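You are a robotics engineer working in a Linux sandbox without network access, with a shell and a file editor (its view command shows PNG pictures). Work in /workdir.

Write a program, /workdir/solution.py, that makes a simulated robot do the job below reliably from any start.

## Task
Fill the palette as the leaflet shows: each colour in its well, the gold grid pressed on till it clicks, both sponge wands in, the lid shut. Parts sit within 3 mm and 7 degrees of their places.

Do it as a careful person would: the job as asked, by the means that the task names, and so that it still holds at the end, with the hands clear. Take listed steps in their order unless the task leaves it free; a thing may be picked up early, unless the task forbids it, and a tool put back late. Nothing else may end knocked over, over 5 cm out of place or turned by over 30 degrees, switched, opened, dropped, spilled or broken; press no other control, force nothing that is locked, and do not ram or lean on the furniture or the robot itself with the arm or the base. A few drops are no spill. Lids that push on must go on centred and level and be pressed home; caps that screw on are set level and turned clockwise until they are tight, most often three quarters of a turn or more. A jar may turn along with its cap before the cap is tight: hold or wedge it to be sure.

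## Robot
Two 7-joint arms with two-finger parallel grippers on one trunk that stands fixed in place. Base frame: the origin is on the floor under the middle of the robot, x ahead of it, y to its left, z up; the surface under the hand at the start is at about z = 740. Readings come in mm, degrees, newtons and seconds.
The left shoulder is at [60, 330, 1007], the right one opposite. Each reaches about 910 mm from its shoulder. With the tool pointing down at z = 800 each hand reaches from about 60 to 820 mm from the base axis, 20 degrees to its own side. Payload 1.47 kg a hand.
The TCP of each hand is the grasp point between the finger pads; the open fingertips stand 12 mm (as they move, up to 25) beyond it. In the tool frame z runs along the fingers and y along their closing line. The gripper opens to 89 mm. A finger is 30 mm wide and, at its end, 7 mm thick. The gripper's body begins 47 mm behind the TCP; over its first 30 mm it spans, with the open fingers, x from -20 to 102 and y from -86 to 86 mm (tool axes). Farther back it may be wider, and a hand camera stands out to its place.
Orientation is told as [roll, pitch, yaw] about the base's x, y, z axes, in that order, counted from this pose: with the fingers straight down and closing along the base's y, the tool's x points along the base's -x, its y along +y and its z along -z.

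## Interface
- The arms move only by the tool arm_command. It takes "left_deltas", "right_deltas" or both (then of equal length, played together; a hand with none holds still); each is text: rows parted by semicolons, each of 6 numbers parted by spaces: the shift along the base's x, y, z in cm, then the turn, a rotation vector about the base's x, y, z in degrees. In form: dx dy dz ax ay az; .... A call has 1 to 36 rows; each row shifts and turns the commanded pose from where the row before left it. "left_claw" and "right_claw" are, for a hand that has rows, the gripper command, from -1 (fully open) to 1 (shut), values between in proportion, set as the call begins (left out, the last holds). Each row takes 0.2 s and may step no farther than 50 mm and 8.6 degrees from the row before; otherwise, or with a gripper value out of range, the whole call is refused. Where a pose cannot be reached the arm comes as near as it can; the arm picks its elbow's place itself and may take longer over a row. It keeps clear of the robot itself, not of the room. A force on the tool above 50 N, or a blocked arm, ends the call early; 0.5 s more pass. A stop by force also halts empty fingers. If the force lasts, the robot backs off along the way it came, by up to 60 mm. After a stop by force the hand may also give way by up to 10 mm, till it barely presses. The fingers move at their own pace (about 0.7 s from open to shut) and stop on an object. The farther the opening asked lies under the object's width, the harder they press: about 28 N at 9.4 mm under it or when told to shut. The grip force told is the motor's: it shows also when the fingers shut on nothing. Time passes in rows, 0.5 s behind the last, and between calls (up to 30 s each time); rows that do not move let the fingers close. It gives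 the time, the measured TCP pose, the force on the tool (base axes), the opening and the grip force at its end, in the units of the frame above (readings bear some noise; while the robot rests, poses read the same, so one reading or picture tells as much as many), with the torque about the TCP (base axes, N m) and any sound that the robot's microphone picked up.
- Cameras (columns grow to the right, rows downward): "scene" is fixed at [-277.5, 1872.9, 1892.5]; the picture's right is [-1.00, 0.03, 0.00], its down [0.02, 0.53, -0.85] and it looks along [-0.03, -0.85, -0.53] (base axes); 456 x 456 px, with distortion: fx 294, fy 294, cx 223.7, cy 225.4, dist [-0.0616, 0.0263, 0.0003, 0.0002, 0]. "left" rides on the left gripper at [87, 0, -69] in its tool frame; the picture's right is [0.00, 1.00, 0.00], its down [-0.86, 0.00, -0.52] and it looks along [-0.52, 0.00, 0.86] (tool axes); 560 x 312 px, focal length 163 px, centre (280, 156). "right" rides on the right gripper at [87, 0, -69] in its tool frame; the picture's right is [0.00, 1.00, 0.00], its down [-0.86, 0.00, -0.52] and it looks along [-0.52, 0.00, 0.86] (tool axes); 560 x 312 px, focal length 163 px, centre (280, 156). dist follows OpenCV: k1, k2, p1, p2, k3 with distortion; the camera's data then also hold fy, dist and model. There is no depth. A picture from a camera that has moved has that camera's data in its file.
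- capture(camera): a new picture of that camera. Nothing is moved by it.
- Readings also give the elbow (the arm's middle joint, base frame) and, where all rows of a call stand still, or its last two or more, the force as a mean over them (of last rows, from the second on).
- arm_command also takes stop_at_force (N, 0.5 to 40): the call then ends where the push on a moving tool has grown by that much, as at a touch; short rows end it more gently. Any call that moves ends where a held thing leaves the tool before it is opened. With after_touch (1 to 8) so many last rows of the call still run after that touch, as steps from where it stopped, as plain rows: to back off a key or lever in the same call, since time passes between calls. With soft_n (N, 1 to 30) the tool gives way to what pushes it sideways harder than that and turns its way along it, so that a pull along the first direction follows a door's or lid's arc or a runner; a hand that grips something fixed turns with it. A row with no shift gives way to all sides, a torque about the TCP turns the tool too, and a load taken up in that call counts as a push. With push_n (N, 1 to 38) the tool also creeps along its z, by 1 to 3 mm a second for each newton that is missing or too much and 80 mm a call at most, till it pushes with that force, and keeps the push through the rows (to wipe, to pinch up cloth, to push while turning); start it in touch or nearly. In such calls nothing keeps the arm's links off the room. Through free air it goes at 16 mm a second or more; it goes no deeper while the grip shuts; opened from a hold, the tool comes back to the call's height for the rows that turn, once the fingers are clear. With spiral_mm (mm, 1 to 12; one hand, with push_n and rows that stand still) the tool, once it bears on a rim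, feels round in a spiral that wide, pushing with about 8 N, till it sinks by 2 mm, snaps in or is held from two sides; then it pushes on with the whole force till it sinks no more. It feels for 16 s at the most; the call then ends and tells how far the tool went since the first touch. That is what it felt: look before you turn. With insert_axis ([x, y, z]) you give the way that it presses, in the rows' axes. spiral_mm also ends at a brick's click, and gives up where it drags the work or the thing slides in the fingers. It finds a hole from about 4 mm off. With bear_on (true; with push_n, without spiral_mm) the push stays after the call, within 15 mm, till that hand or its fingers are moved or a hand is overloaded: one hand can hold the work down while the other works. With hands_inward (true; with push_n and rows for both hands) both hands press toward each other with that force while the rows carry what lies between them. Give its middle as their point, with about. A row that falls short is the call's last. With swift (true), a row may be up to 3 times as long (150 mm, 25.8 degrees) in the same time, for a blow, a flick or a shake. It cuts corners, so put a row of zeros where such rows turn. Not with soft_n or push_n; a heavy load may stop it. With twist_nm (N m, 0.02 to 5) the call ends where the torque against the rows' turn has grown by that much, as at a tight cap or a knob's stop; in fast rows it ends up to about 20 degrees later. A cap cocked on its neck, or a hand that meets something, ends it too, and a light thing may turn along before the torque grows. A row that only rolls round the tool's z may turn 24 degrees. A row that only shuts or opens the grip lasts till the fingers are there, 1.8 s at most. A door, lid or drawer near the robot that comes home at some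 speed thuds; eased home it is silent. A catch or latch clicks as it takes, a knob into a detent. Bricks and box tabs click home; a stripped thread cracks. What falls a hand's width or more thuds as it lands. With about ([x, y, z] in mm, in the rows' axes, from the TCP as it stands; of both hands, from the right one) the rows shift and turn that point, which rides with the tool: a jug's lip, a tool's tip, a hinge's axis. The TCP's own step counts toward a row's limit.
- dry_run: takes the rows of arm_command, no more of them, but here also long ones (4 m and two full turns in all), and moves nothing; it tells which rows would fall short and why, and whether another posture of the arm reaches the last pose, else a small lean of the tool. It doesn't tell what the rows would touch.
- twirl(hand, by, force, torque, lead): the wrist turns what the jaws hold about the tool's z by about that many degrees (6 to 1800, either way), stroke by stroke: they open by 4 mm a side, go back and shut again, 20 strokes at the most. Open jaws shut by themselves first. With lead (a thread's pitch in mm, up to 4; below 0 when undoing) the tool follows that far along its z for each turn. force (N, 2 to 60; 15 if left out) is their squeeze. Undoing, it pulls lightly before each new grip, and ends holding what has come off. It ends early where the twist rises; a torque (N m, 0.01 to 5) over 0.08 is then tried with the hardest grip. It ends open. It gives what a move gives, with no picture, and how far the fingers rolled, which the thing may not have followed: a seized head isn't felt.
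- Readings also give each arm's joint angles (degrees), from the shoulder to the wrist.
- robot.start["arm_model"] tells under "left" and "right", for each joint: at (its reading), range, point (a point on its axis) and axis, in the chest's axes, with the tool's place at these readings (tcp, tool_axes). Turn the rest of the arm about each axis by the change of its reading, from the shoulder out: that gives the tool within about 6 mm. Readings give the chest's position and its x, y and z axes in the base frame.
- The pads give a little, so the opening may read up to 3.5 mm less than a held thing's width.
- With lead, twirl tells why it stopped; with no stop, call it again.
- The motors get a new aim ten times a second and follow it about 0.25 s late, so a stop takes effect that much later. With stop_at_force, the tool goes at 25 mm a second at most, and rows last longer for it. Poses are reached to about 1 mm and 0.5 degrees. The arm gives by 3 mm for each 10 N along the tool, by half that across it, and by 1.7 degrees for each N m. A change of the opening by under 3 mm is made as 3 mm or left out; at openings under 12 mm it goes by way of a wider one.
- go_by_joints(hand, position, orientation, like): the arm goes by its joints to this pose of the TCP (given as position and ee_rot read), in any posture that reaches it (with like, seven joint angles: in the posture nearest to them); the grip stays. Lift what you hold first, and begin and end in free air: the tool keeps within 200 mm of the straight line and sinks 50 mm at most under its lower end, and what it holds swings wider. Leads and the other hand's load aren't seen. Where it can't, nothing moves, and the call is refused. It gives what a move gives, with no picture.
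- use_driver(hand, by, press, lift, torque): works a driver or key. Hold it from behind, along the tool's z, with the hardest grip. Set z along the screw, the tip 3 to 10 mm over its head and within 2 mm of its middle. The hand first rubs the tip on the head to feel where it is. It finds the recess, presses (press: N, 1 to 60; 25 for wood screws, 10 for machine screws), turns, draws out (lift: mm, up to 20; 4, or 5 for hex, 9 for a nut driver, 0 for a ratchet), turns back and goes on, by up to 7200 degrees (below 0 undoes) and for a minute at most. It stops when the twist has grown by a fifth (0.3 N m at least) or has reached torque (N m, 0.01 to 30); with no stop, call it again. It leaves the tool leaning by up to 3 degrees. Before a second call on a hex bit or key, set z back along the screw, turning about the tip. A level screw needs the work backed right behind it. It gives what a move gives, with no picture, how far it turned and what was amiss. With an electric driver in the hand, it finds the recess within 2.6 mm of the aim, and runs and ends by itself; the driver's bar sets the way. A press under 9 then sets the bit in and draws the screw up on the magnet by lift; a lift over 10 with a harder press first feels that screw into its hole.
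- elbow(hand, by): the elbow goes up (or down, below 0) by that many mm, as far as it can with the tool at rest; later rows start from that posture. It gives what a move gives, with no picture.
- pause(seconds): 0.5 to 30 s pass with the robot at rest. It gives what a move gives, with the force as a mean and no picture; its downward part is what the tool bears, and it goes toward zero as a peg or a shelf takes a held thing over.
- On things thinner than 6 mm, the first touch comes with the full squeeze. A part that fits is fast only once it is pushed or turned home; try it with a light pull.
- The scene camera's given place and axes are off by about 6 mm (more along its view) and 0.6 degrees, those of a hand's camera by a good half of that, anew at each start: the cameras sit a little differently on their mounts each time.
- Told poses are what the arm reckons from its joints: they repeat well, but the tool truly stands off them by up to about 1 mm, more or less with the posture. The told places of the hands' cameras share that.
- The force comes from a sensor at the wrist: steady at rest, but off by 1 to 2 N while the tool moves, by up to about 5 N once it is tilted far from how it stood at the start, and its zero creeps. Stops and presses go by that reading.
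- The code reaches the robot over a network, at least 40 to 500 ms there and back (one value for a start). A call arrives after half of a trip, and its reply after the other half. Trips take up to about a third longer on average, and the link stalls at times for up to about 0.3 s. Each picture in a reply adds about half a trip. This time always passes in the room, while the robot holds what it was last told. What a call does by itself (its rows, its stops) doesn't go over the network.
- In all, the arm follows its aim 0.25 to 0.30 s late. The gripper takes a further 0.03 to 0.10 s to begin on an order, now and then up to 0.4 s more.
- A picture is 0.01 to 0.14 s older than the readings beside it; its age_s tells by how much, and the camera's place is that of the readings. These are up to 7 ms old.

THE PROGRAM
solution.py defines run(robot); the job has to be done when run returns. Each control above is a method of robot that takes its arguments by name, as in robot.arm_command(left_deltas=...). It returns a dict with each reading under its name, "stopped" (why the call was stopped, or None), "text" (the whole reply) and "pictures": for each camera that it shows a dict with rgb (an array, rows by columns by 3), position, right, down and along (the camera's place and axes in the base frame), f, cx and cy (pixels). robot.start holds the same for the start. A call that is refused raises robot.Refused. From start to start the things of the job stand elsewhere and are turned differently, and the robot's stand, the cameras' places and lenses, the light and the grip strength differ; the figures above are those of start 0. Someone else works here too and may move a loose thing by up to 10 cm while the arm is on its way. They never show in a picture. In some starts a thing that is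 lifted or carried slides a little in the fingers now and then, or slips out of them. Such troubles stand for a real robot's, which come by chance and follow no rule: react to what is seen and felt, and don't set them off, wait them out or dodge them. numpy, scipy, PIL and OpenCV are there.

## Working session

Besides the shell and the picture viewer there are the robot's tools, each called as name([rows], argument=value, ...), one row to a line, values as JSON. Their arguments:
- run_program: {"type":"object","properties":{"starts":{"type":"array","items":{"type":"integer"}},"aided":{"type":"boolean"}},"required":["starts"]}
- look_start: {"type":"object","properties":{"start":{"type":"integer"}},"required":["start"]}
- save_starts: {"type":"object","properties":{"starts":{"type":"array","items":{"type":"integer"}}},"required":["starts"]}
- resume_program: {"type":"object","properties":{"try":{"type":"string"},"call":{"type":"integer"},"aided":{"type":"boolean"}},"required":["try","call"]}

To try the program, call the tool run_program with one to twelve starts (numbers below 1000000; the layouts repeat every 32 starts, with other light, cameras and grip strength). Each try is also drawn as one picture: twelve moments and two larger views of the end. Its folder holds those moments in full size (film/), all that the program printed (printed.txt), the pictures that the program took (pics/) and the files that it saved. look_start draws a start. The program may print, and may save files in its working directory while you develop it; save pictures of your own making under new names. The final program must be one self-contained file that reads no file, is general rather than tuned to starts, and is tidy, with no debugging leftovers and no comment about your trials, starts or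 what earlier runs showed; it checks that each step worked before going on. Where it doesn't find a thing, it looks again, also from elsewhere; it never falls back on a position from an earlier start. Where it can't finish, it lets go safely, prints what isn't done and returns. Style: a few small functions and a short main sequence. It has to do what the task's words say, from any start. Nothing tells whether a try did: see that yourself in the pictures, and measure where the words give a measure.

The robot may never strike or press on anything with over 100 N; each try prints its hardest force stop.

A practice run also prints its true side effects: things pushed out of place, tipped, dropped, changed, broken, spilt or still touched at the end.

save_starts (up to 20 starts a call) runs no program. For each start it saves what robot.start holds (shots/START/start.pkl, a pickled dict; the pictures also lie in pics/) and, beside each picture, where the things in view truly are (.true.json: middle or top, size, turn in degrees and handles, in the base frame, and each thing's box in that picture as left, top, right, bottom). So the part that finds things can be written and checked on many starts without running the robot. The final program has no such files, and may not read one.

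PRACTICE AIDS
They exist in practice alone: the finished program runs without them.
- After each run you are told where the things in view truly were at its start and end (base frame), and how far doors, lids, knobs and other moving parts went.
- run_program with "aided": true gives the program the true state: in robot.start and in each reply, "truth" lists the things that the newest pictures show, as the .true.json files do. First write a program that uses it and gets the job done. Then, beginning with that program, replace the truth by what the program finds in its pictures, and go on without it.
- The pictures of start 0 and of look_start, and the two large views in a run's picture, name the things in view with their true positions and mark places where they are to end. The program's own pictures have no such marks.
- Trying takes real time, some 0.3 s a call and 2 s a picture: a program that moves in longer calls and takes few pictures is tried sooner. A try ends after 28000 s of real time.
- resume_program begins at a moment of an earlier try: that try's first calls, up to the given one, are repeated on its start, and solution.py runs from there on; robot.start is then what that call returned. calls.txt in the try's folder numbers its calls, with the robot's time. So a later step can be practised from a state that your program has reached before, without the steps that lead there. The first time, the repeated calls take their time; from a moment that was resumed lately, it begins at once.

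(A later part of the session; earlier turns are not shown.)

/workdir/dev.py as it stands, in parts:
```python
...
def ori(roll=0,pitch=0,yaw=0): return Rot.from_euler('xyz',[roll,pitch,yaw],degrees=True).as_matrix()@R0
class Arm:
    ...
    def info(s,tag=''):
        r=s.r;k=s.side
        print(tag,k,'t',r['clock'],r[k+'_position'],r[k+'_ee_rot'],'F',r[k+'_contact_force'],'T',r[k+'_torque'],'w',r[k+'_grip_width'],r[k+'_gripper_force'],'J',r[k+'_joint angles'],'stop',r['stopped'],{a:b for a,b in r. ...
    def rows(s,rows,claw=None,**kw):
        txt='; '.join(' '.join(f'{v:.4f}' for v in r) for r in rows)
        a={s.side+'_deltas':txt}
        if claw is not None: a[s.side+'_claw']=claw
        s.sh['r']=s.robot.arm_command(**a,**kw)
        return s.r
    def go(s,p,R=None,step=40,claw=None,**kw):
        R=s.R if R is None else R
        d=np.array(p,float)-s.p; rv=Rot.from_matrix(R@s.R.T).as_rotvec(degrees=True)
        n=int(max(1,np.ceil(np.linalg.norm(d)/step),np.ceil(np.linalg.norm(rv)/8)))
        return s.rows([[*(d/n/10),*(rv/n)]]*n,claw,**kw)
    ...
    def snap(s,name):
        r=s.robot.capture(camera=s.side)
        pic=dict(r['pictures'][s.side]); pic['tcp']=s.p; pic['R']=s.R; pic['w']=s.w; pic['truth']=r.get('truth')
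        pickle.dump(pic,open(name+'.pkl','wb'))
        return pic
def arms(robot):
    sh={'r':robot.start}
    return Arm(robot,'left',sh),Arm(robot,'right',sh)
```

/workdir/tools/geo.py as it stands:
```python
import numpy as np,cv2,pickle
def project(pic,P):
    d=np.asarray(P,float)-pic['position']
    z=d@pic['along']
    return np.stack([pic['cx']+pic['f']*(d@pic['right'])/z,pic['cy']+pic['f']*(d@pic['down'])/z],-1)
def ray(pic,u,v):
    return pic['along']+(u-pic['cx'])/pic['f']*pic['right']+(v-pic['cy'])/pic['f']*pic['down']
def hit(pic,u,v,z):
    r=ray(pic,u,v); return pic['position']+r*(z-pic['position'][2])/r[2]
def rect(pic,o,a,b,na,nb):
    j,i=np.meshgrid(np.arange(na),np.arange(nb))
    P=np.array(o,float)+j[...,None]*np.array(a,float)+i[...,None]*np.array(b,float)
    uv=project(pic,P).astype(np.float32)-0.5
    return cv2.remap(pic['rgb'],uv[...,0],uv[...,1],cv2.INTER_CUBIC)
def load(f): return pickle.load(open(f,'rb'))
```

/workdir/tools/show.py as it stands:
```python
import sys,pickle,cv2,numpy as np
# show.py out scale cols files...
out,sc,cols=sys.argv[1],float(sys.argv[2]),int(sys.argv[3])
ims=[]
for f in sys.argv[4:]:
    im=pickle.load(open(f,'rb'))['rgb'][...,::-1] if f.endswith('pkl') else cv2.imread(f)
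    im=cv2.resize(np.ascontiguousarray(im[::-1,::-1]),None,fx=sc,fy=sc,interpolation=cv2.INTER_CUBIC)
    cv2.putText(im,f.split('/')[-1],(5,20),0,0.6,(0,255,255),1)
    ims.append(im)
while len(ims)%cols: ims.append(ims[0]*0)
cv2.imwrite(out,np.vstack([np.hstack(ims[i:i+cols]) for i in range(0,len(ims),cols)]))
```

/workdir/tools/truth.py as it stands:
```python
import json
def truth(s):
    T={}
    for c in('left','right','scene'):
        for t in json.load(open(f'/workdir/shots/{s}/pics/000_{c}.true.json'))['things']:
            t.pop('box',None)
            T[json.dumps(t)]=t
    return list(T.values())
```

run_program(starts=[0], aided=true)

```text
start 0: the program ran to its end; ended at 146 s after 85 calls; force stops 0; side effects: none; picture: runs/005_start0/film.png
truly, at the start (base frame, mm): cream colour pan middle [543.0, -204.0, 744.0], turned 132.0 degrees; yellow colour pan middle [450.0, -238.0, 744.0], turned -135.0 degrees; orange colour pan middle [578.0, -284.0, 744.0], turned 174.0 degrees; pink colour pan middle [484.0, -108.0, 744.0], turned -43.0 degrees; red colour pan middle [608.0, -225.0, 744.0], turned -74.0 degrees; brown colour pan middle [707.0, 44.0, 744.0], turned 72.0 degrees; green colour pan middle [475.0, 20.0, 744.0], turned 121.0 degrees; blue colour pan middle [461.0, 182.0, 744.0], turned 26.0 degrees; purple colour pan middle [778.0, -110.0, 744.0], turned -31.0 degrees; sponge wand middle [677.0, -263.0, 755.0], turned 164.0 degrees; sponge wand middle [719.0, -276.0, 755.0], turned 164.0 degrees; gold grid middle [657.0, 172.0, 744.0], turned 132.0 degrees; balm stick middle [446.0, 300.0, 771.0], turned -84.0 degrees; cream jar middle [511.0, 300.0, 760.0], turned -84.0 degrees; serum bottle middle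 [576.0, 300.0, 778.0], turned -84.0 degrees; palette case middle [622.0, -70.0, 754.0], turned -90.0 degrees
truly, at the end (base frame, mm): cream colour pan middle [543.0, -204.0, 744.0], turned 132.0 degrees; yellow colour pan middle [450.0, -238.0, 744.0], turned -135.0 degrees; orange colour pan middle [578.0, -284.0, 744.0], turned 174.0 degrees; pink colour pan middle [484.0, -108.0, 744.0], turned -43.0 degrees; red colour pan middle [608.0, -225.0, 744.0], turned -74.0 degrees; brown colour pan middle [707.0, 44.0, 744.0], turned 72.0 degrees; green colour pan middle [475.0, 20.0, 744.0], turned 121.0 degrees; blue colour pan middle [461.0, 182.0, 744.0], turned 26.0 degrees; sponge wand middle [677.0, -263.0, 755.0], turned 164.0 degrees; sponge wand middle [719.0, -276.0, 755.0], turned 164.0 degrees; gold grid middle [657.0, 172.0, 744.0], turned 132.0 degrees; palette case middle [623.0, -70.0, 754.0], turned -90.0 degrees; palette lid middle [732.0, -70.0, 839.0], turned to 112.0 degrees (shut 0.0, open 112.0); balm stick middle [446.0, 300.0, 771.0], turned -84.0 degrees; applicator rest middle [698.0, -269.0, 748.0], turned -106.0 degrees; cream jar middle [511.0, 300.0, 760.0], turned -84.0 degrees
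truly, parts that move: palette lid turns from 0 (shut) to 112 (open) degrees: 112 at the start, 112 to 112 on the way, 112 at the end
, 777.0] [0.0, 0.1, -0.3] F [0.2, -0.2, 0.4] T [0.05, 0.04, 0.0] w 0.0 21.9 J [-113.3, -74.8, 106.7, 76.1, 70.8, 78.2, 175.1] stop stopped in row 15 (right hand): the force on the tool changed by as much as was asked; the commanded pose now lies on the row's line, as far along as the tool got {}
   rest right t 115.5 [640.8, -50.9, 777.0] [0.0, 0.1, -0.3] F [0.2, -0.3, 0.0] T [0.05, 0.06, 0.01] w 0.0 22.4 J [-113.3, -74.8, 106.7, 76.0, 70.8, 78.2, 175.1] stop None {}
[18, 38] right t 121.4 [639.9, -32.6, 776.9] [0.0, -0.2, 0.2] F [-0.2, 0.0, 0.5] T [0.01, -0.03, 0.0] w 0.0 21.4 J [-111.5, -89.9, 87.4, 73.1, 90.7, 92.3, 175.3] stop stopped in row 14 (right hand): the force on the tool changed by as much as was asked; the commanded pose now lies on the row's line, as far along as the tool got {}
   rest right t 122.8 [640.0, -32.5, 776.9] [0.0, -0.1, 0.2] F [0.0, 0.2, 0.4] T [-0.01, -0.01, 0.0] w 0.0 21.9 J [-111.5, -88.4, 89.4, 73.0, 88.6, 90.9, 175.3] stop None {}
[-20, 0] right t 129.0 [601.8, -69.3, 776.7] [0.0, 0.4, 0.2] F [-0.3, 0.3, 0.3] T [-0.04, 0.03, 0.0] w 0.0 22.0 J [-103.2, -87.6, 89.8, 88.9, 87.5, 90.6, 167.6] stop stopped in row 16 (right hand): the force on the tool changed by as much as was asked; the commanded pose now lies on the row's line, as far along as the tool got {}
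   rest right t 130.4 [601.9, -69.2, 776.7] [0.0, 0.3, 0.2] F [0.0, 0.2, -0.1] T [-0.04, 0.03, 0.0] w 0.0 21.4 J [-103.2, -87.6, 89.8, 88.9, 87.5, 90.6, 167.6] stop None {}
[-60, 0] right t 136.6 [562.1, -69.5, 776.7] [0.0, -0.1, 0.2] F [-0.2, 0.0, 0.4] T [0.01, -0.02, 0.01] w 0.0 22.3 J [-94.8, -87.5, 89.6, 99.3, 87.5, 89.8, 165.7] stop stopped in row 15 (right hand): the force on the tool changed by as much as was asked; the commanded pose now lies on the row's line, as far along as the tool got {}
   rest right t 138.0 [562.1, -69.5, 776.8] [0.0, -0.1, 0.2] F [-0.1, -0.2, 0.2] T [0.01, -0.01, 0.01] w 0.0 22.6 J [-94.8, -87.5, 89.6, 99.3, 87.5, 89.8, 165.7] stop None {}
[-60, 55] right t 143.2 [562.6, -14.3, 784.7] [0.1, -0.2, 0.1] F [-0.2, 0.2, 0.6] T [-0.04, -0.04, 0.0] w 0.0 21.7 J [-94.9, -87.0, 89.3, 91.7, 87.0, 90.5, 173.2] stop stopped in row 11 (right hand): the force on the tool changed by as much as was asked; the commanded pose now lies on the row's line, as far along as the tool got {}
   rest right t 144.7 [562.6, -14.2, 784.7] [0.1, -0.2, 0.1] F [-0.4, 0.0, 0.3] T [-0.02, -0.05, 0.0] w 0.0 21.9 J [-94.9, -87.0, 89.2, 91.7, 87.0, 90.5, 173.2] stop None {}
```

```bash
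cd /workdir/runs/005_start0; cut -c1-130 printed.txt; python3 ../../tools/show.py ../../view/a.png 1.5 2 side.pkl front89.pkl front45.pkl front28.pkl front0.pkl near0.pkl near28.pkl nearside.pkl
```

```text
 left t 1.5 [420.2, 99.6, 900.2] [0.0, 0.0, 0.0] F [-0.1, -0.2, 0.1] T [0.03, -0.01, 0.0] w 88.8 0.0 J [28.3, -3.1, 4.3, 132.1, 0.
 right t 4.9 [420.2, -200.1, 959.1] [-0.2, -59.0, 90.3] F [0.2, -0.2, -0.2] T [0.05, 0.03, 0.07] w 88.8 0.0 J [-18.5, -9.4, 7.7, 1
side left t 4.9 [420.1, 99.9, 900.1] [0.0, 0.0, 0.0] F [0.1, -0.1, 0.0] T [0.01, 0.0, 0.0] w 88.8 0.1 J [28.3, -3.2, 4.3, 132.2, 0
front89 left t 10.5 [420.1, 100.1, 899.3] [-0.2, -0.2, -82.5] F [0.0, 0.1, 0.1] T [-0.01, -0.01, 0.0] w 88.8 0.1 J [145.7, -105.7,
front45 left t 13.0 [420.1, 100.2, 899.3] [-0.1, -0.1, -82.4] F [-0.1, -0.3, 0.0] T [0.04, -0.02, 0.0] w 45.2 0.1 J [145.7, -105.5
front28 left t 15.2 [420.1, 100.2, 899.2] [-0.1, -0.1, -82.4] F [-0.1, -0.1, 0.0] T [0.01, -0.02, 0.0] w 28.4 0.0 J [145.7, -105.5
front0 left t 17.6 [420.1, 100.1, 899.3] [-0.1, -0.1, -82.4] F [-0.1, -0.1, 0.0] T [0.01, -0.02, 0.0] w 0.0 21.2 J [145.7, -105.5,
 right t 19.6 [420.5, -100.5, 840.0] [0.2, -59.1, 90.0] F [-0.3, -0.6, 0.4] T [-0.02, -0.01, -0.01] w 88.8 0.0 J [-8.2, 9.0, 17.5,
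near0 left t 19.6 [420.2, 100.2, 899.3] [-0.1, 0.0, -82.4] F [-0.2, -0.2, -0.1] T [0.02, -0.03, 0.0] w 0.0 21.4 J [145.7, -105.5, 
near28 left t 22.0 [420.1, 100.1, 899.2] [-0.1, -0.1, -82.4] F [-0.3, 0.1, -0.2] T [-0.02, -0.04, 0.01] w 28.0 0.1 J [145.7, -105.
nearside left t 25.5 [420.1, 99.8, 900.2] [0.1, -0.1, 0.0] F [0.1, -0.1, -0.1] T [0.01, 0.01, 0.0] w 28.0 0.1 J [140.5, -94.9, -65
w89 right t 41.0 [399.4, -330.0, 752.9] [-0.2, 0.0, -0.1] F [0.0, 0.2, 0.6] T [0.01, 0.03, 0.01] w 88.8 0.0 J [-105.4, -14.6, 112.
   rest right t 42.4 [399.4, -330.0, 752.9] [-0.2, 0.0, -0.1] F [0.2, 0.1, 0.3] T [0.03, 0.04, 0.01] w 88.8 0.0 J [-105.4, -14.7, 
w60 right t 49.5 [400.5, -330.6, 761.4] [-0.1, -0.1, 0.0] F [-0.2, 0.1, 0.4] T [0.05, -0.02, 0.0] w 60.0 0.4 J [-97.1, -16.4, 103.
   rest right t 50.9 [400.4, -330.7, 761.5] [-0.2, -0.1, 0.0] F [-0.2, 0.0, 0.4] T [0.02, -0.05, 0.01] w 60.0 0.4 J [-97.0, -16.4,
w45 right t 57.3 [400.0, -330.2, 764.0] [-0.1, 0.4, 0.0] F [-0.4, 0.4, 0.1] T [-0.03, -0.04, 0.02] w 44.8 0.3 J [-95.5, -16.4, 101
   rest right t 58.7 [400.0, -330.2, 764.0] [-0.1, 0.4, 0.0] F [-0.2, 0.3, -0.3] T [-0.04, -0.03, 0.01] w 44.8 0.1 J [-95.4, -16.5
w36 right t 64.9 [399.7, -330.1, 764.8] [-0.1, -0.1, 0.0] F [-0.2, 0.1, 0.3] T [0.0, 0.0, 0.0] w 36.0 0.2 J [-94.5, -15.9, 100.8, 
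   rest right t 66.3 [399.7, -330.1, 764.8] [-0.1, -0.1, 0.0] F [0.1, -0.1, 0.1] T [0.03, 0.0, 0.0] w 36.0 0.1 J [-94.4, -15.9, 10
w28 right t 72.5 [401.0, -329.6, 765.4] [-0.1, -0.1, 0.0] F [0.3, 0.6, 0.4] T [-0.04, 0.03, 0.01] w 28.0 0.1 J [-94.6, -15.9, 100.
   rest right t 74.0 [401.0, -329.6, 765.4] [-0.1, -0.1, 0.0] F [0.3, 0.6, 0.4] T [-0.04, 0.01, 0.0] w 28.0 0.1 J [-94.6, -15.8, 1
w16 right t 80.1 [399.9, -330.2, 765.4] [-0.1, -0.1, 0.0] F [-0.3, 0.3, 0.1] T [0.0, -0.06, 0.0] w 16.0 0.1 J [-94.1, -15.6, 100.3
   rest right t 81.5 [399.8, -330.2, 765.4] [-0.1, -0.1, 0.0] F [-0.4, 0.0, -0.1] T [0.01, -0.05, 0.0] w 16.0 0.0 J [-94.1, -15.6,
w8 right t 87.8 [399.6, -330.0, 765.2] [-0.1, -0.1, 0.0] F [-0.5, -0.1, 0.6] T [0.05, -0.06, 0.01] w 8.0 0.0 J [-94.2, -15.5, 100.
   rest right t 89.2 [399.5, -329.9, 765.2] [-0.1, -0.1, 0.0] F [0.1, -0.1, 0.0] T [0.03, -0.03, 0.0] w 8.0 0.1 J [-94.1, -15.5, 1
w0 right t 95.5 [399.3, -329.7, 764.7] [-0.1, -0.1, 0.0] F [0.3, 0.0, 1.0] T [0.0, 0.06, 0.01] w 0.0 22.5 J [-94.4, -15.3, 100.7, 
   rest right t 96.9 [399.2, -329.7, 764.7] [-0.1, -0.1, 0.0] F [0.5, 0.0, 0.4] T [0.0, 0.06, 0.01] w 0.0 22.6 J [-94.4, -15.3, 10
[18, 0] right t 106.7 [639.5, -69.1, 776.6] [0.1, -0.2, 0.1] F [-0.6, -0.5, 0.1] T [0.07, -0.05, 0.0] w 0.0 21.5 J [-115.1, -67.6,
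   rest right t 108.1 [639.6, -69.1, 776.6] [0.1, -0.2, 0.1] F [-0.5, -0.6, 0.1] T [0.07, -0.05, 0.0] w 0.0 22.4 J [-115.1, -67.6,
[18, 19] right t 114.1 [640.8, -50.9, 777.0] [0.0, 0.1, -0.3] F [0.2, -0.2, 0.4] T [0.05, 0.04, 0.0] w 0.0 21.9 J [-113.3, -74.8, 
   rest right t 115.5 [640.8, -50.9, 777.0] [0.0, 0.1, -0.3] F [0.2, -0.3, 0.0] T [0.05, 0.06, 0.01] w 0.0 22.4 J [-113.3, -74.8, 
[18, 38] right t 121.4 [639.9, -32.6, 776.9] [0.0, -0.2, 0.2] F [-0.2, 0.0, 0.5] T [0.01, -0.03, 0.0] w 0.0 21.4 J [-111.5, -89.9,
   rest right t 122.8 [640.0, -32.5, 776.9] [0.0, -0.1, 0.2] F [0.0, 0.2, 0.4] T [-0.01, -0.01, 0.0] w 0.0 21.9 J [-111.5, -88.4, 
[-20, 0] right t 129.0 [601.8, -69.3, 776.7] [0.0, 0.4, 0.2] F [-0.3, 0.3, 0.3] T [-0.04, 0.03, 0.0] w 0.0 22.0 J [-103.2, -87.6, 
   rest right t 130.4 [601.9, -69.2, 776.7] [0.0, 0.3, 0.2] F [0.0, 0.2, -0.1] T [-0.04, 0.03, 0.0] w 0.0 21.4 J [-103.2, -87.6, 8
[-60, 0] right t 136.6 [562.1, -69.5, 776.7] [0.0, -0.1, 0.2] F [-0.2, 0.0, 0.4] T [0.01, -0.02, 0.01] w 0.0 22.3 J [-94.8, -87.5,
   rest right t 138.0 [562.1, -69.5, 776.8] [0.0, -0.1, 0.2] F [-0.1, -0.2, 0.2] T [0.01, -0.01, 0.01] w 0.0 22.6 J [-94.8, -87.5,
[-60, 55] right t 143.2 [562.6, -14.3, 784.7] [0.1, -0.2, 0.1] F [-0.2, 0.2, 0.6] T [-0.04, -0.04, 0.0] w 0.0 21.7 J [-94.9, -87.0
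   rest right t 144.7 [562.6, -14.2, 784.7] [0.1, -0.2, 0.1] F [-0.4, 0.0, 0.3] T [-0.02, -0.05, 0.0] w 0.0 21.9 J [-94.9, -87.0, 
```

View /workdir/view/a.png

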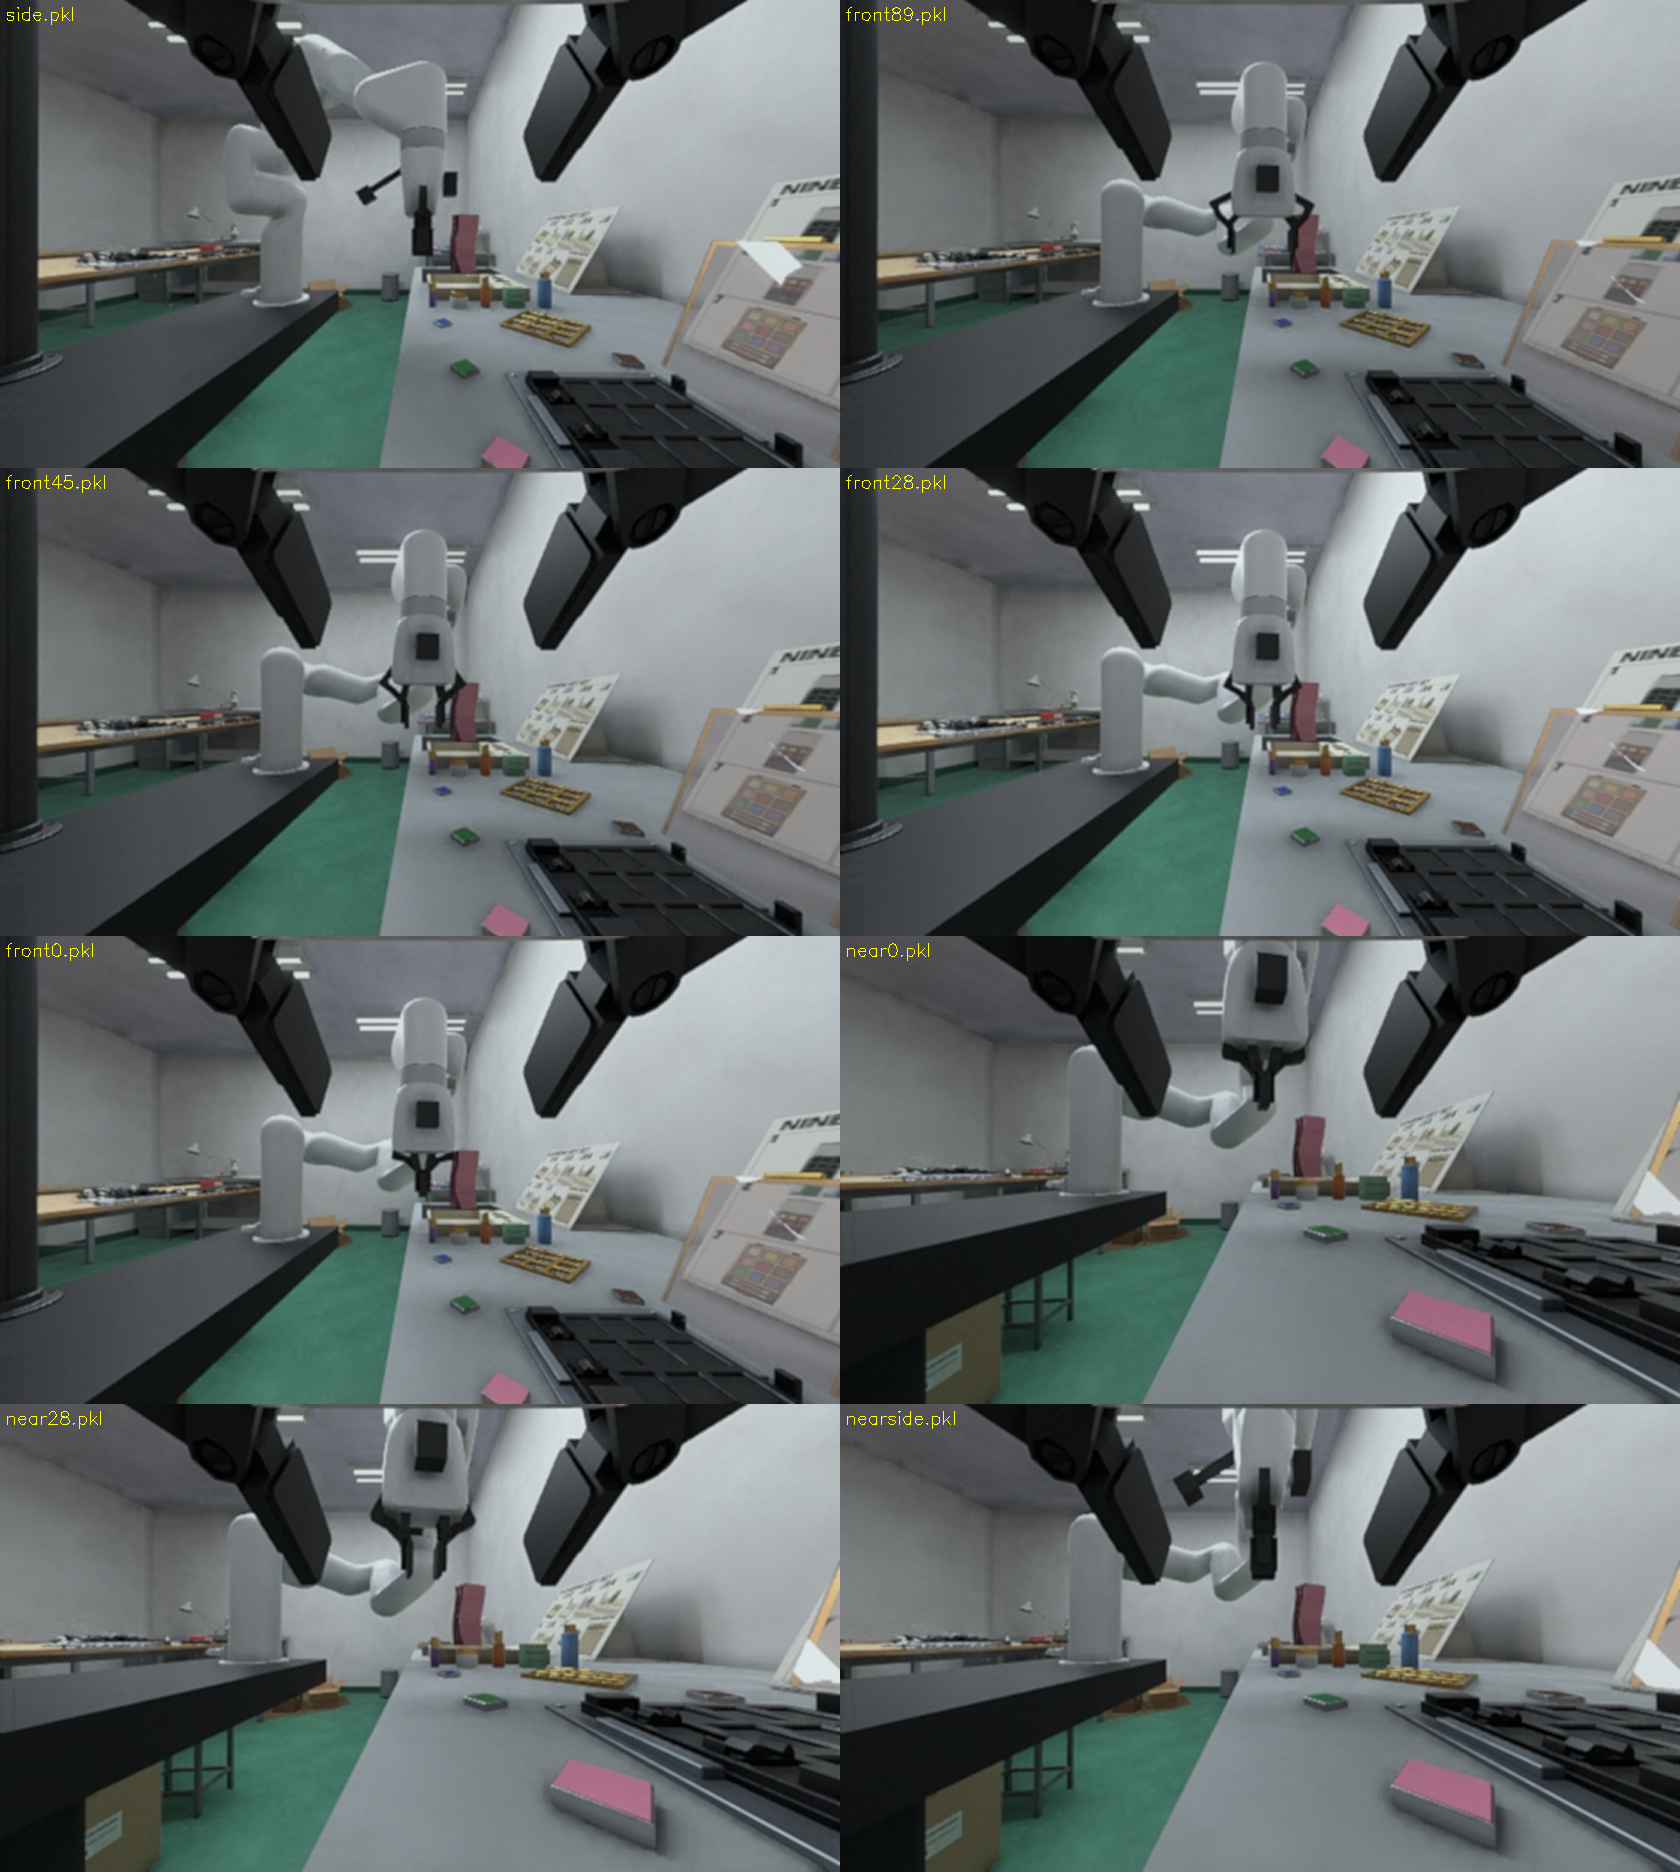

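```bash
cd /workdir; python3 - <<'E'
import sys; sys.path.insert(0,'tools')
from geo import *
ims=[]
for n in('side','front89','front45','near28','nearside'):
    p=load(f'runs/005_start0/{n}.pkl'); o=p['other'][0]
    im=rect(p,o+[-130,0,300],[.4,0,0],[0,0,-.4],600,850)
    im=(255*(im/255.)**0.6).astype(np.uint8)
    for x in range(-120,101,20):
        X=int((x+130)/.4); cv2.line(im,(X,0),(X,850),(0,255,0) if x else (255,0,0),1); cv2.putText(im,str(x),(X,845),0,.4,(255,255,0))
    for z in range(-20,300,20):
        Z=int((300-z)/.4); cv2.line(im,(0,Z),(600,Z),(0,255,0) if z else (255,0,0),1); cv2.putText(im,str(z),(0,Z),0,.4,(255,255,0))
    ims.append(im)
ims.append(im*0)
cv2.imwrite('view/a.png',np.vstack([np.hstack(ims[:3]),np.hstack(ims[3:])])[...,::-1])
E
```

```text
(no output)
```

View /workdir/view/a.png

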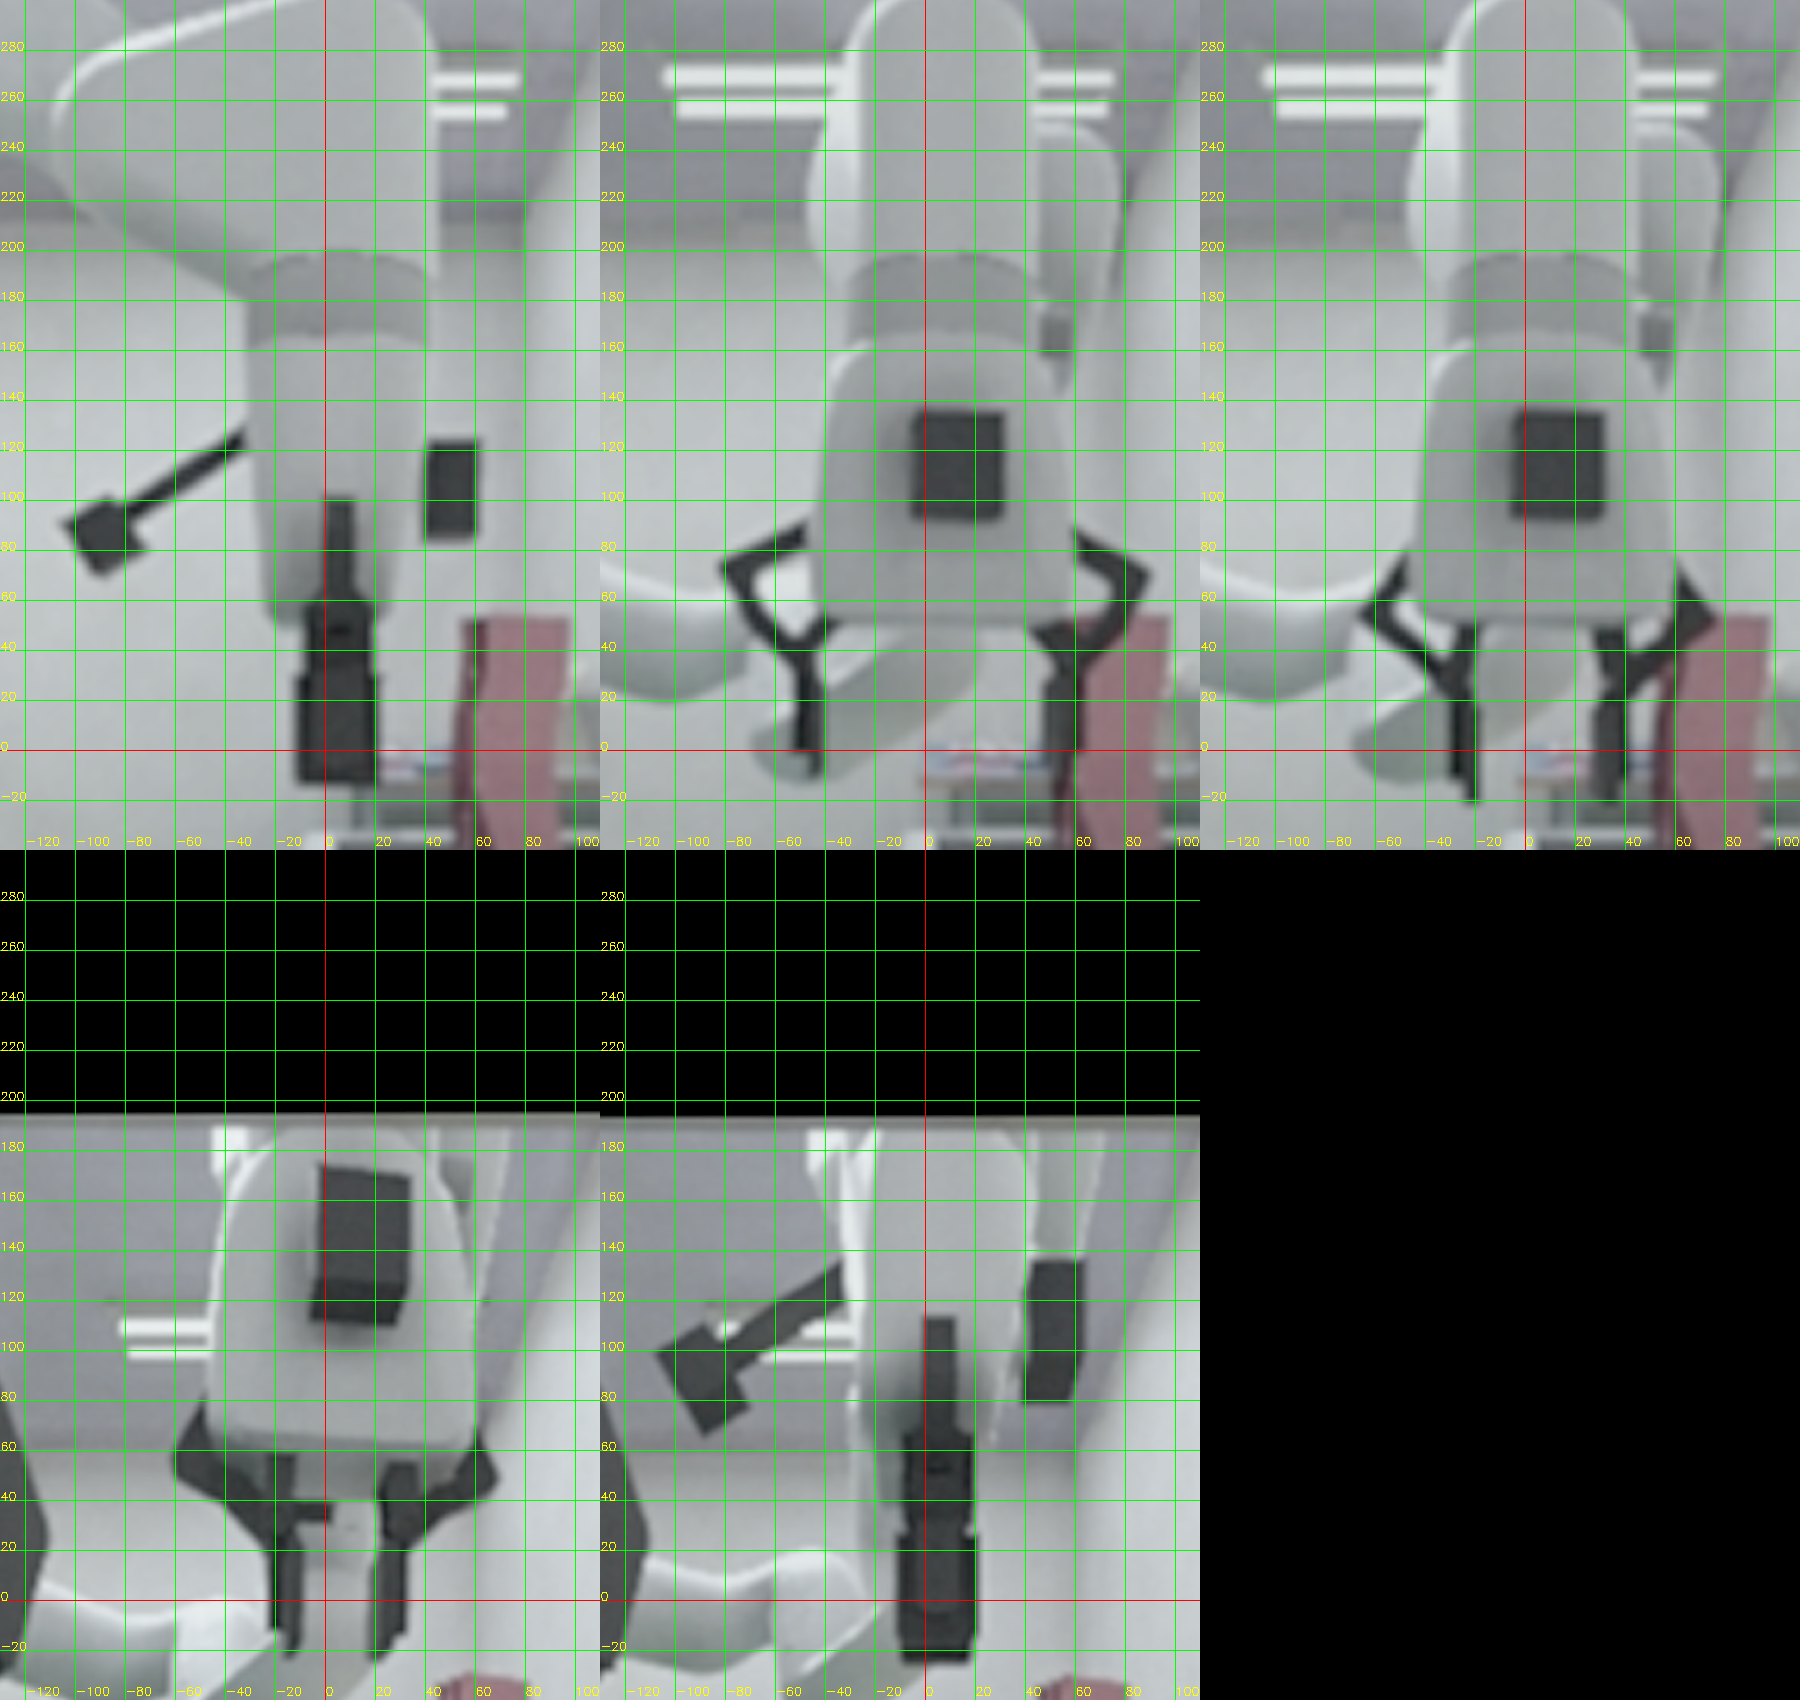

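```bash
cd /workdir; cat > solution.py <<'E'
import sys,time,os; sys.path.insert(0,'/workdir')
from dev import *
def run(robot):
    L,R=arms(robot)
    L.go([400,330,1030],ori())
    c=np.array([522,-70,0])
    i=0
    for p,o in [([-60,0,980],(0,0,0)),([-60,0,900],(0,0,0)),([-60,0,850],(0,25,0)),([-20,0,820],(0,25,0)),([-60,0,795],(0,0,0)),([-20,0,795],(0,0,0)),([20,0,795],(0,0,0)),([-90,0,795],(0,20,0)),([-60,0,795],(0,0,-45)),([-60,0,795],(0,0,-90)),([-60,-40,795],(0,0,-90)),([-60,40,795],(0,0,-90)),([-60,40,900],(0,0,-90)),([-60,0,970],(0,0,-135)),([-40,0,970],(0,0,-60)),([-40,-200,970],(0,0,-20)),([35,-208,800],(0,0,-4)),([35,-208,800],(0,25,-4)),([35,-208,800],(0,0,-94)),([-40,-200,1000],(0,0,-20)),([-140,-260,1030],(0,0,0))]:
        R.go(c+p,ori(*o)); R.rows([[0]*6]); R.info(str(i)); R.snap(f'r{i:02d}'); i+=1
    i=0
    for p,o in [([500,150,950],(0,0,0)),([500,190,850],(0,0,0)),([490,200,850],(0,25,0)),([520,200,800],(0,0,0)),([520,160,800],(0,0,0)),([500,140,900],(0,0,0)),([460,-70,900],(0,0,0)),([480,-70,850],(0,25,0)),([460,-70,850],(0,0,45)),([440,-70,850],(0,0,90))]:
        L.go(p,ori(*o)); L.rows([[0]*6]); L.info(str(i)); L.snap(f'l{i:02d}'); i+=1
E
python3 -c "
import sys; sys.path.insert(0,'tools')
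from truth import *
for t in truth(6): print(t)"
```

```text
{'name': 'cream colour pan', 'centre': [474.0, 80.0, 744.0], 'size': [28.0, 28.0, 8.0], 'yaw': -97.0, 'tilt': 0, 'foot_top_z': [740.0, 748.0]}
{'name': 'yellow colour pan', 'centre': [359.0, -300.0, 744.0], 'size': [28.0, 28.0, 8.0], 'yaw': 109.0, 'tilt': 0, 'foot_top_z': [740.0, 748.0]}
{'name': 'orange colour pan', 'centre': [668.0, -111.0, 744.0], 'size': [28.0, 28.0, 8.0], 'yaw': 38.0, 'tilt': 0, 'foot_top_z': [740.0, 748.0]}
{'name': 'pink colour pan', 'centre': [377.0, 0.0, 744.0], 'size': [28.0, 28.0, 8.0], 'yaw': 83.0, 'tilt': 0, 'foot_top_z': [740.0, 748.0]}
{'name': 'red colour pan', 'centre': [606.0, -200.0, 744.0], 'size': [28.0, 28.0, 8.0], 'yaw': -147.0, 'tilt': 0, 'foot_top_z': [740.0, 748.0]}
{'name': 'brown colour pan', 'centre': [382.0, -217.0, 744.0], 'size': [28.0, 28.0, 8.0], 'yaw': -108.0, 'tilt': 0, 'foot_top_z': [740.0, 748.0]}
{'name': 'green colour pan', 'centre': [348.0, 149.0, 744.0], 'size': [28.0, 28.0, 8.0], 'yaw': 40.0, 'tilt': 0, 'foot_top_z': [740.0, 748.0]}
{'name': 'blue colour pan', 'centre': [321.0, 64.0, 744.0], 'size': [28.0, 28.0, 8.0], 'yaw': -71.0, 'tilt': 0, 'foot_top_z': [740.0, 748.0]}
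{'name': 'purple colour pan', 'centre': [358.0, -107.0, 744.0], 'size': [28.0, 28.0, 8.0], 'yaw': -32.0, 'tilt': 0, 'foot_top_z': [740.0, 748.0]}
{'name': 'sponge wand', 'centre': [536.0, -276.0, 755.0], 'size': [8.0, 8.0, 87.0], 'yaw': 176.0, 'tilt': 90, 'foot_top_z': [750.0, 760.0]}
{'name': 'sponge wand', 'centre': [580.0, -279.0, 755.0], 'size': [8.0, 8.0, 87.0], 'yaw': 176.0, 'tilt': 90, 'foot_top_z': [750.0, 760.0]}
{'name': 'gold grid', 'centre': [518.0, 199.0, 744.0], 'size': [122.0, 122.0, 8.0], 'yaw': 177.0, 'tilt': 0, 'foot_top_z': [740.0, 748.0]}
{'name': 'serum bottle', 'centre': [476.0, 300.0, 778.0], 'size': [25.0, 25.0, 76.0], 'yaw': -84.0, 'tilt': 0, 'foot_top_z': [740.0, 816.0]}
{'name': 'cream jar', 'centre': [411.0, 300.0, 760.0], 'size': [42.0, 42.0, 40.0], 'yaw': -84.0, 'tilt': 0, 'foot_top_z': [740.0, 780.0]}
{'name': 'applicator rest', 'centre': [557.0, -278.0, 748.0], 'size': [70.0, 80.0, 16.0], 'yaw': -94.0, 'tilt': 0, 'foot_top_z': [740.0, 756.0]}
{'name': 'balm stick', 'centre': [346.0, 300.0, 771.0], 'size': [18.0, 18.0, 62.0], 'yaw': -84.0, 'tilt': 0, 'foot_top_z': [740.0, 802.0]}
```

run_program(starts=[6], aided=true)

```text
start 6: the program ran to its end; ended at 109 s after 94 calls; force stops 0; side effects: none; picture: runs/006_start6/film.png
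truly, at the start (base frame, mm): cream colour pan middle [474.0, 80.0, 744.0], turned -97.0 degrees; yellow colour pan middle [359.0, -300.0, 744.0], turned 109.0 degrees; orange colour pan middle [668.0, -111.0, 744.0], turned 38.0 degrees; pink colour pan middle [377.0, 0.0, 744.0], turned 83.0 degrees; red colour pan middle [606.0, -200.0, 744.0], turned -147.0 degrees; brown colour pan middle [382.0, -217.0, 744.0], turned -108.0 degrees; green colour pan middle [348.0, 149.0, 744.0], turned 40.0 degrees; blue colour pan middle [321.0, 64.0, 744.0], turned -71.0 degrees; purple colour pan middle [358.0, -107.0, 744.0], turned -32.0 degrees; sponge wand middle [536.0, -276.0, 755.0], turned 176.0 degrees; sponge wand middle [580.0, -279.0, 755.0], turned 176.0 degrees; gold grid middle [518.0, 199.0, 744.0], turned 177.0 degrees; serum bottle middle [476.0, 300.0, 778.0], turned -84.0 degrees; cream jar middle [411.0, 300.0, 760.0], turned -84.0 degrees; applicator rest middle [557.0, -278.0, 748.0], turned -94.0 degrees; balm stick middle [346.0, 300.0, 771.0], turned -84.0 degrees
truly, at the end (base frame, mm): cream colour pan middle [474.0, 80.0, 744.0], turned -97.0 degrees; yellow colour pan middle [359.0, -300.0, 744.0], turned 109.0 degrees; orange colour pan middle [668.0, -111.0, 744.0], turned 38.0 degrees; pink colour pan middle [377.0, 0.0, 744.0], turned 83.0 degrees; red colour pan middle [606.0, -200.0, 744.0], turned -147.0 degrees; brown colour pan middle [382.0, -217.0, 744.0], turned -108.0 degrees; green colour pan middle [348.0, 149.0, 744.0], turned 40.0 degrees; blue colour pan middle [321.0, 64.0, 744.0], turned -71.0 degrees; purple colour pan middle [358.0, -107.0, 744.0], turned -32.0 degrees; sponge wand middle [536.0, -276.0, 755.0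], turned 176.0 degrees; sponge wand middle [580.0, -279.0, 755.0], turned 176.0 degrees; gold grid middle [518.0, 199.0, 744.0], turned 177.0 degrees; palette case middle [522.0, -70.0, 754.0], turned -90.0 degrees; palette lid middle [631.0, -70.0, 839.0], turned to 112.0 degrees (shut 0.0, open 112.0); applicator rest middle [557.0, -278.0, 748.0], turned -94.0 degrees; serum bottle middle [476.0, 300.0, 778.0], turned -84.0 degrees
truly, parts that move: palette lid turns from 0 (shut) to 112 (open) degrees: 112 at the start, 112 to 112 on the way, 112 at the end
.3, -277.5, 800.9] [-0.1, 0.0, -4.2] F [0.1, 0.2, 0.1] T [-0.02, 0.01, -0.01] w 88.8 0.0 J [19.7, 20.3, -14.0, 121.2, 7.5, 39.3, -175.1] stop None {}
17 right t 61.7 [556.0, -278.8, 800.1] [-0.1, 24.9, -4.1] F [-0.1, 0.2, 0.1] T [-0.03, -0.02, 0.01] w 88.8 0.0 J [8.2, 36.9, -4.9, 92.1, 6.3, 76.0, -175.1] stop None {}
18 right t 66.7 [558.2, -276.8, 800.2] [0.2, 0.1, -93.8] F [-0.1, 0.0, 0.0] T [0.01, -0.02, 0.0] w 88.8 0.0 J [27.2, 21.3, -21.7, 121.1, 12.4, 39.4, -88.9] stop None {}
19 right t 71.1 [481.7, -270.1, 999.8] [-0.4, -0.1, -20.0] F [0.1, 0.2, 0.1] T [-0.03, 0.01, 0.0] w 88.8 0.1 J [27.2, -9.8, -17.7, 121.6, -3.6, 68.0, -148.9] stop None {}
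20 right t 74.9 [433.1, -298.4, 1012.6] [-0.1, 0.0, -9.7] F [0.0, 0.1, 0.1] T [-0.02, 0.01, 0.0] w 88.8 0.0 J [21.8, -20.6, -14.7, 129.3, -5.6, 70.8, -160.4] stop None {}
0 left t 78.6 [499.9, 149.4, 949.7] [0.0, 0.0, 0.0] F [-0.2, 0.0, 0.0] T [-0.01, -0.02, 0.0] w 88.8 0.0 J [44.7, 2.3, -22.7, 117.4, 1.0, 60.5, -158.5] stop None {}
1 left t 81.6 [500.1, 190.1, 850.1] [0.0, 0.0, 0.0] F [-0.1, -0.2, -0.1] T [0.04, -0.01, 0.0] w 88.8 0.0 J [40.5, 8.6, -23.2, 128.1, 4.9, 44.0, -166.0] stop None {}
2 left t 85.0 [489.9, 200.6, 850.7] [-0.3, 24.9, -0.2] F [-0.2, 0.1, -0.3] T [-0.02, -0.01, 0.02] w 88.8 0.0 J [33.1, 24.6, -22.0, 104.8, 14.1, 77.5, -175.3] stop None {}
3 left t 88.2 [519.8, 199.7, 799.5] [0.0, 0.1, 0.1] F [-0.3, -0.1, -0.3] T [0.01, -0.04, 0.0] w 88.8 0.1 J [37.7, 17.9, -22.0, 126.1, 10.9, 37.8, -172.0] stop None {}
4 left t 90.8 [520.3, 160.4, 799.9] [0.0, 0.1, 0.0] F [-0.3, 0.0, -0.3] T [-0.01, -0.04, 0.0] w 88.8 0.1 J [39.8, 19.7, -20.0, 123.2, 10.7, 38.8, -167.4] stop None {}
5 left t 93.8 [499.8, 139.4, 900.0] [0.1, -0.2, 0.1] F [-0.3, 0.1, -0.2] T [-0.02, -0.04, 0.0] w 88.8 0.1 J [43.1, 6.5, -20.1, 121.2, 2.6, 52.6, -158.3] stop None {}
6 left t 97.4 [460.2, -69.9, 900.3] [0.1, -0.2, -0.2] F [-0.1, -0.1, -0.3] T [0.01, -0.02, 0.0] w 88.8 0.0 J [56.5, 22.2, -13.2, 99.8, 5.5, 58.6, -138.8] stop None {}
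7 left t 100.7 [480.1, -69.3, 849.7] [0.0, 24.9, 0.2] F [-0.1, -0.1, -0.4] T [0.01, 0.01, 0.01] w 88.8 0.1 J [43.1, 45.5, -9.1, 69.8, 20.8, 86.3, -149.5] stop None {}
8 left t 104.5 [459.9, -70.5, 849.4] [0.1, 0.5, 44.7] F [-0.1, -0.1, -0.1] T [0.02, -0.01, 0.0] w 88.8 0.1 J [64.7, 27.5, -22.7, 102.5, 13.6, 52.7, -99.4] stop None {}
9 left t 108.1 [440.2, -69.9, 850.2] [0.2, -0.4, 90.1] F [-0.1, -0.4, 0.0] T [0.05, -0.01, 0.0] w 88.8 0.0 J [74.1, 26.6, -31.2, 105.8, 16.9, 52.6, -54.7] stop None {}
```

```bash
cd /workdir/runs/006_start6; sed -e 's/F \[.*J/J/' printed.txt | head -22; python3 ../../tools/show.py ../../view/a.png 1.6 2 r00.pkl r03.pkl r07.pkl r09.pkl r13.pkl r17.pkl l02.pkl l03.pkl
```

```text
0 right t 4.8 [461.2, -70.4, 980.0] [0.1, 0.1, -0.2] J [58.1, 1.3, -25.5, 113.4, 0.8, 65.5, -147.5] stop None {}
1 right t 7.8 [462.5, -70.7, 899.9] [-0.3, -0.1, 0.3] J [56.6, 6.7, -24.3, 121.2, 3.1, 52.8, -149.7] stop None {}
2 right t 11.1 [461.4, -69.5, 849.5] [0.0, 25.0, 0.1] J [47.8, 28.8, -24.0, 99.5, 21.6, 78.6, -164.8] stop None {}
3 right t 13.9 [502.5, -70.3, 820.0] [0.0, 25.0, -0.4] J [43.0, 37.9, -22.4, 90.0, 23.3, 79.7, -166.8] stop None {}
4 right t 17.2 [462.0, -69.4, 795.5] [0.3, 0.0, 0.1] J [60.8, 19.4, -28.1, 126.1, 15.2, 37.5, -158.2] stop None {}
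5 right t 20.0 [502.2, -70.3, 795.4] [-0.2, -0.2, 0.1] J [56.2, 24.9, -26.7, 118.0, 16.5, 40.7, -161.1] stop None {}
6 right t 22.6 [542.1, -69.7, 794.7] [0.1, 0.2, 0.0] J [52.7, 30.8, -26.7, 109.0, 19.4, 44.7, -164.8] stop None {}
7 right t 25.6 [431.7, -69.8, 795.0] [0.0, 19.9, 0.3] J [52.3, 25.8, -23.5, 113.7, 22.2, 62.3, -164.8] stop None {}
8 right t 29.4 [462.3, -70.2, 794.9] [0.1, 0.2, -45.4] J [67.2, 21.1, -34.7, 125.7, 19.6, 38.4, -115.9] stop None {}
9 right t 33.0 [461.3, -69.5, 795.1] [0.0, 0.0, -89.7] J [74.9, 23.3, -42.4, 125.4, 24.7, 39.7, -74.9] stop None {}
10 right t 35.8 [461.7, -110.4, 794.7] [0.0, -0.1, -90.1] J [72.9, 19.9, -44.0, 130.1, 22.8, 37.6, -77.7] stop None {}
11 right t 38.8 [462.5, -29.7, 794.7] [0.0, -0.1, -90.1] J [75.7, 27.1, -40.5, 119.8, 26.2, 42.0, -71.5] stop None {}
12 right t 41.8 [461.9, -30.9, 900.1] [-0.1, 0.0, -90.1] J [82.2, 14.8, -48.5, 115.7, 13.5, 55.2, -63.1] stop None {}
13 right t 45.5 [462.1, -69.1, 970.3] [0.0, 0.3, -134.6] J [86.9, 2.7, -54.8, 114.6, 2.5, 63.5, -14.4] stop None {}
14 right t 49.8 [481.9, -70.2, 970.3] [0.1, -0.2, -60.3] J [82.1, 7.6, -52.8, 110.7, 6.5, 64.7, -92.8] stop None {}
15 right t 53.4 [482.7, -221.6, 969.0] [0.1, 0.1, -29.6] J [77.0, -12.7, -59.0, 123.3, -11.9, 63.9, -126.5] stop None {}
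16 right t 58.4 [557.3, -277.5, 800.9] [-0.1, 0.0, -4.2] J [19.7, 20.3, -14.0, 121.2, 7.5, 39.3, -175.1] stop None {}
17 right t 61.7 [556.0, -278.8, 800.1] [-0.1, 24.9, -4.1] J [8.2, 36.9, -4.9, 92.1, 6.3, 76.0, -175.1] stop None {}
18 right t 66.7 [558.2, -276.8, 800.2] [0.2, 0.1, -93.8] J [27.2, 21.3, -21.7, 121.1, 12.4, 39.4, -88.9] stop None {}
19 right t 71.1 [481.7, -270.1, 999.8] [-0.4, -0.1, -20.0] J [27.2, -9.8, -17.7, 121.6, -3.6, 68.0, -148.9] stop None {}
20 right t 74.9 [433.1, -298.4, 1012.6] [-0.1, 0.0, -9.7] J [21.8, -20.6, -14.7, 129.3, -5.6, 70.8, -160.4] stop None {}
0 left t 78.6 [499.9, 149.4, 949.7] [0.0, 0.0, 0.0] J [44.7, 2.3, -22.7, 117.4, 1.0, 60.5, -158.5] stop None {}
```

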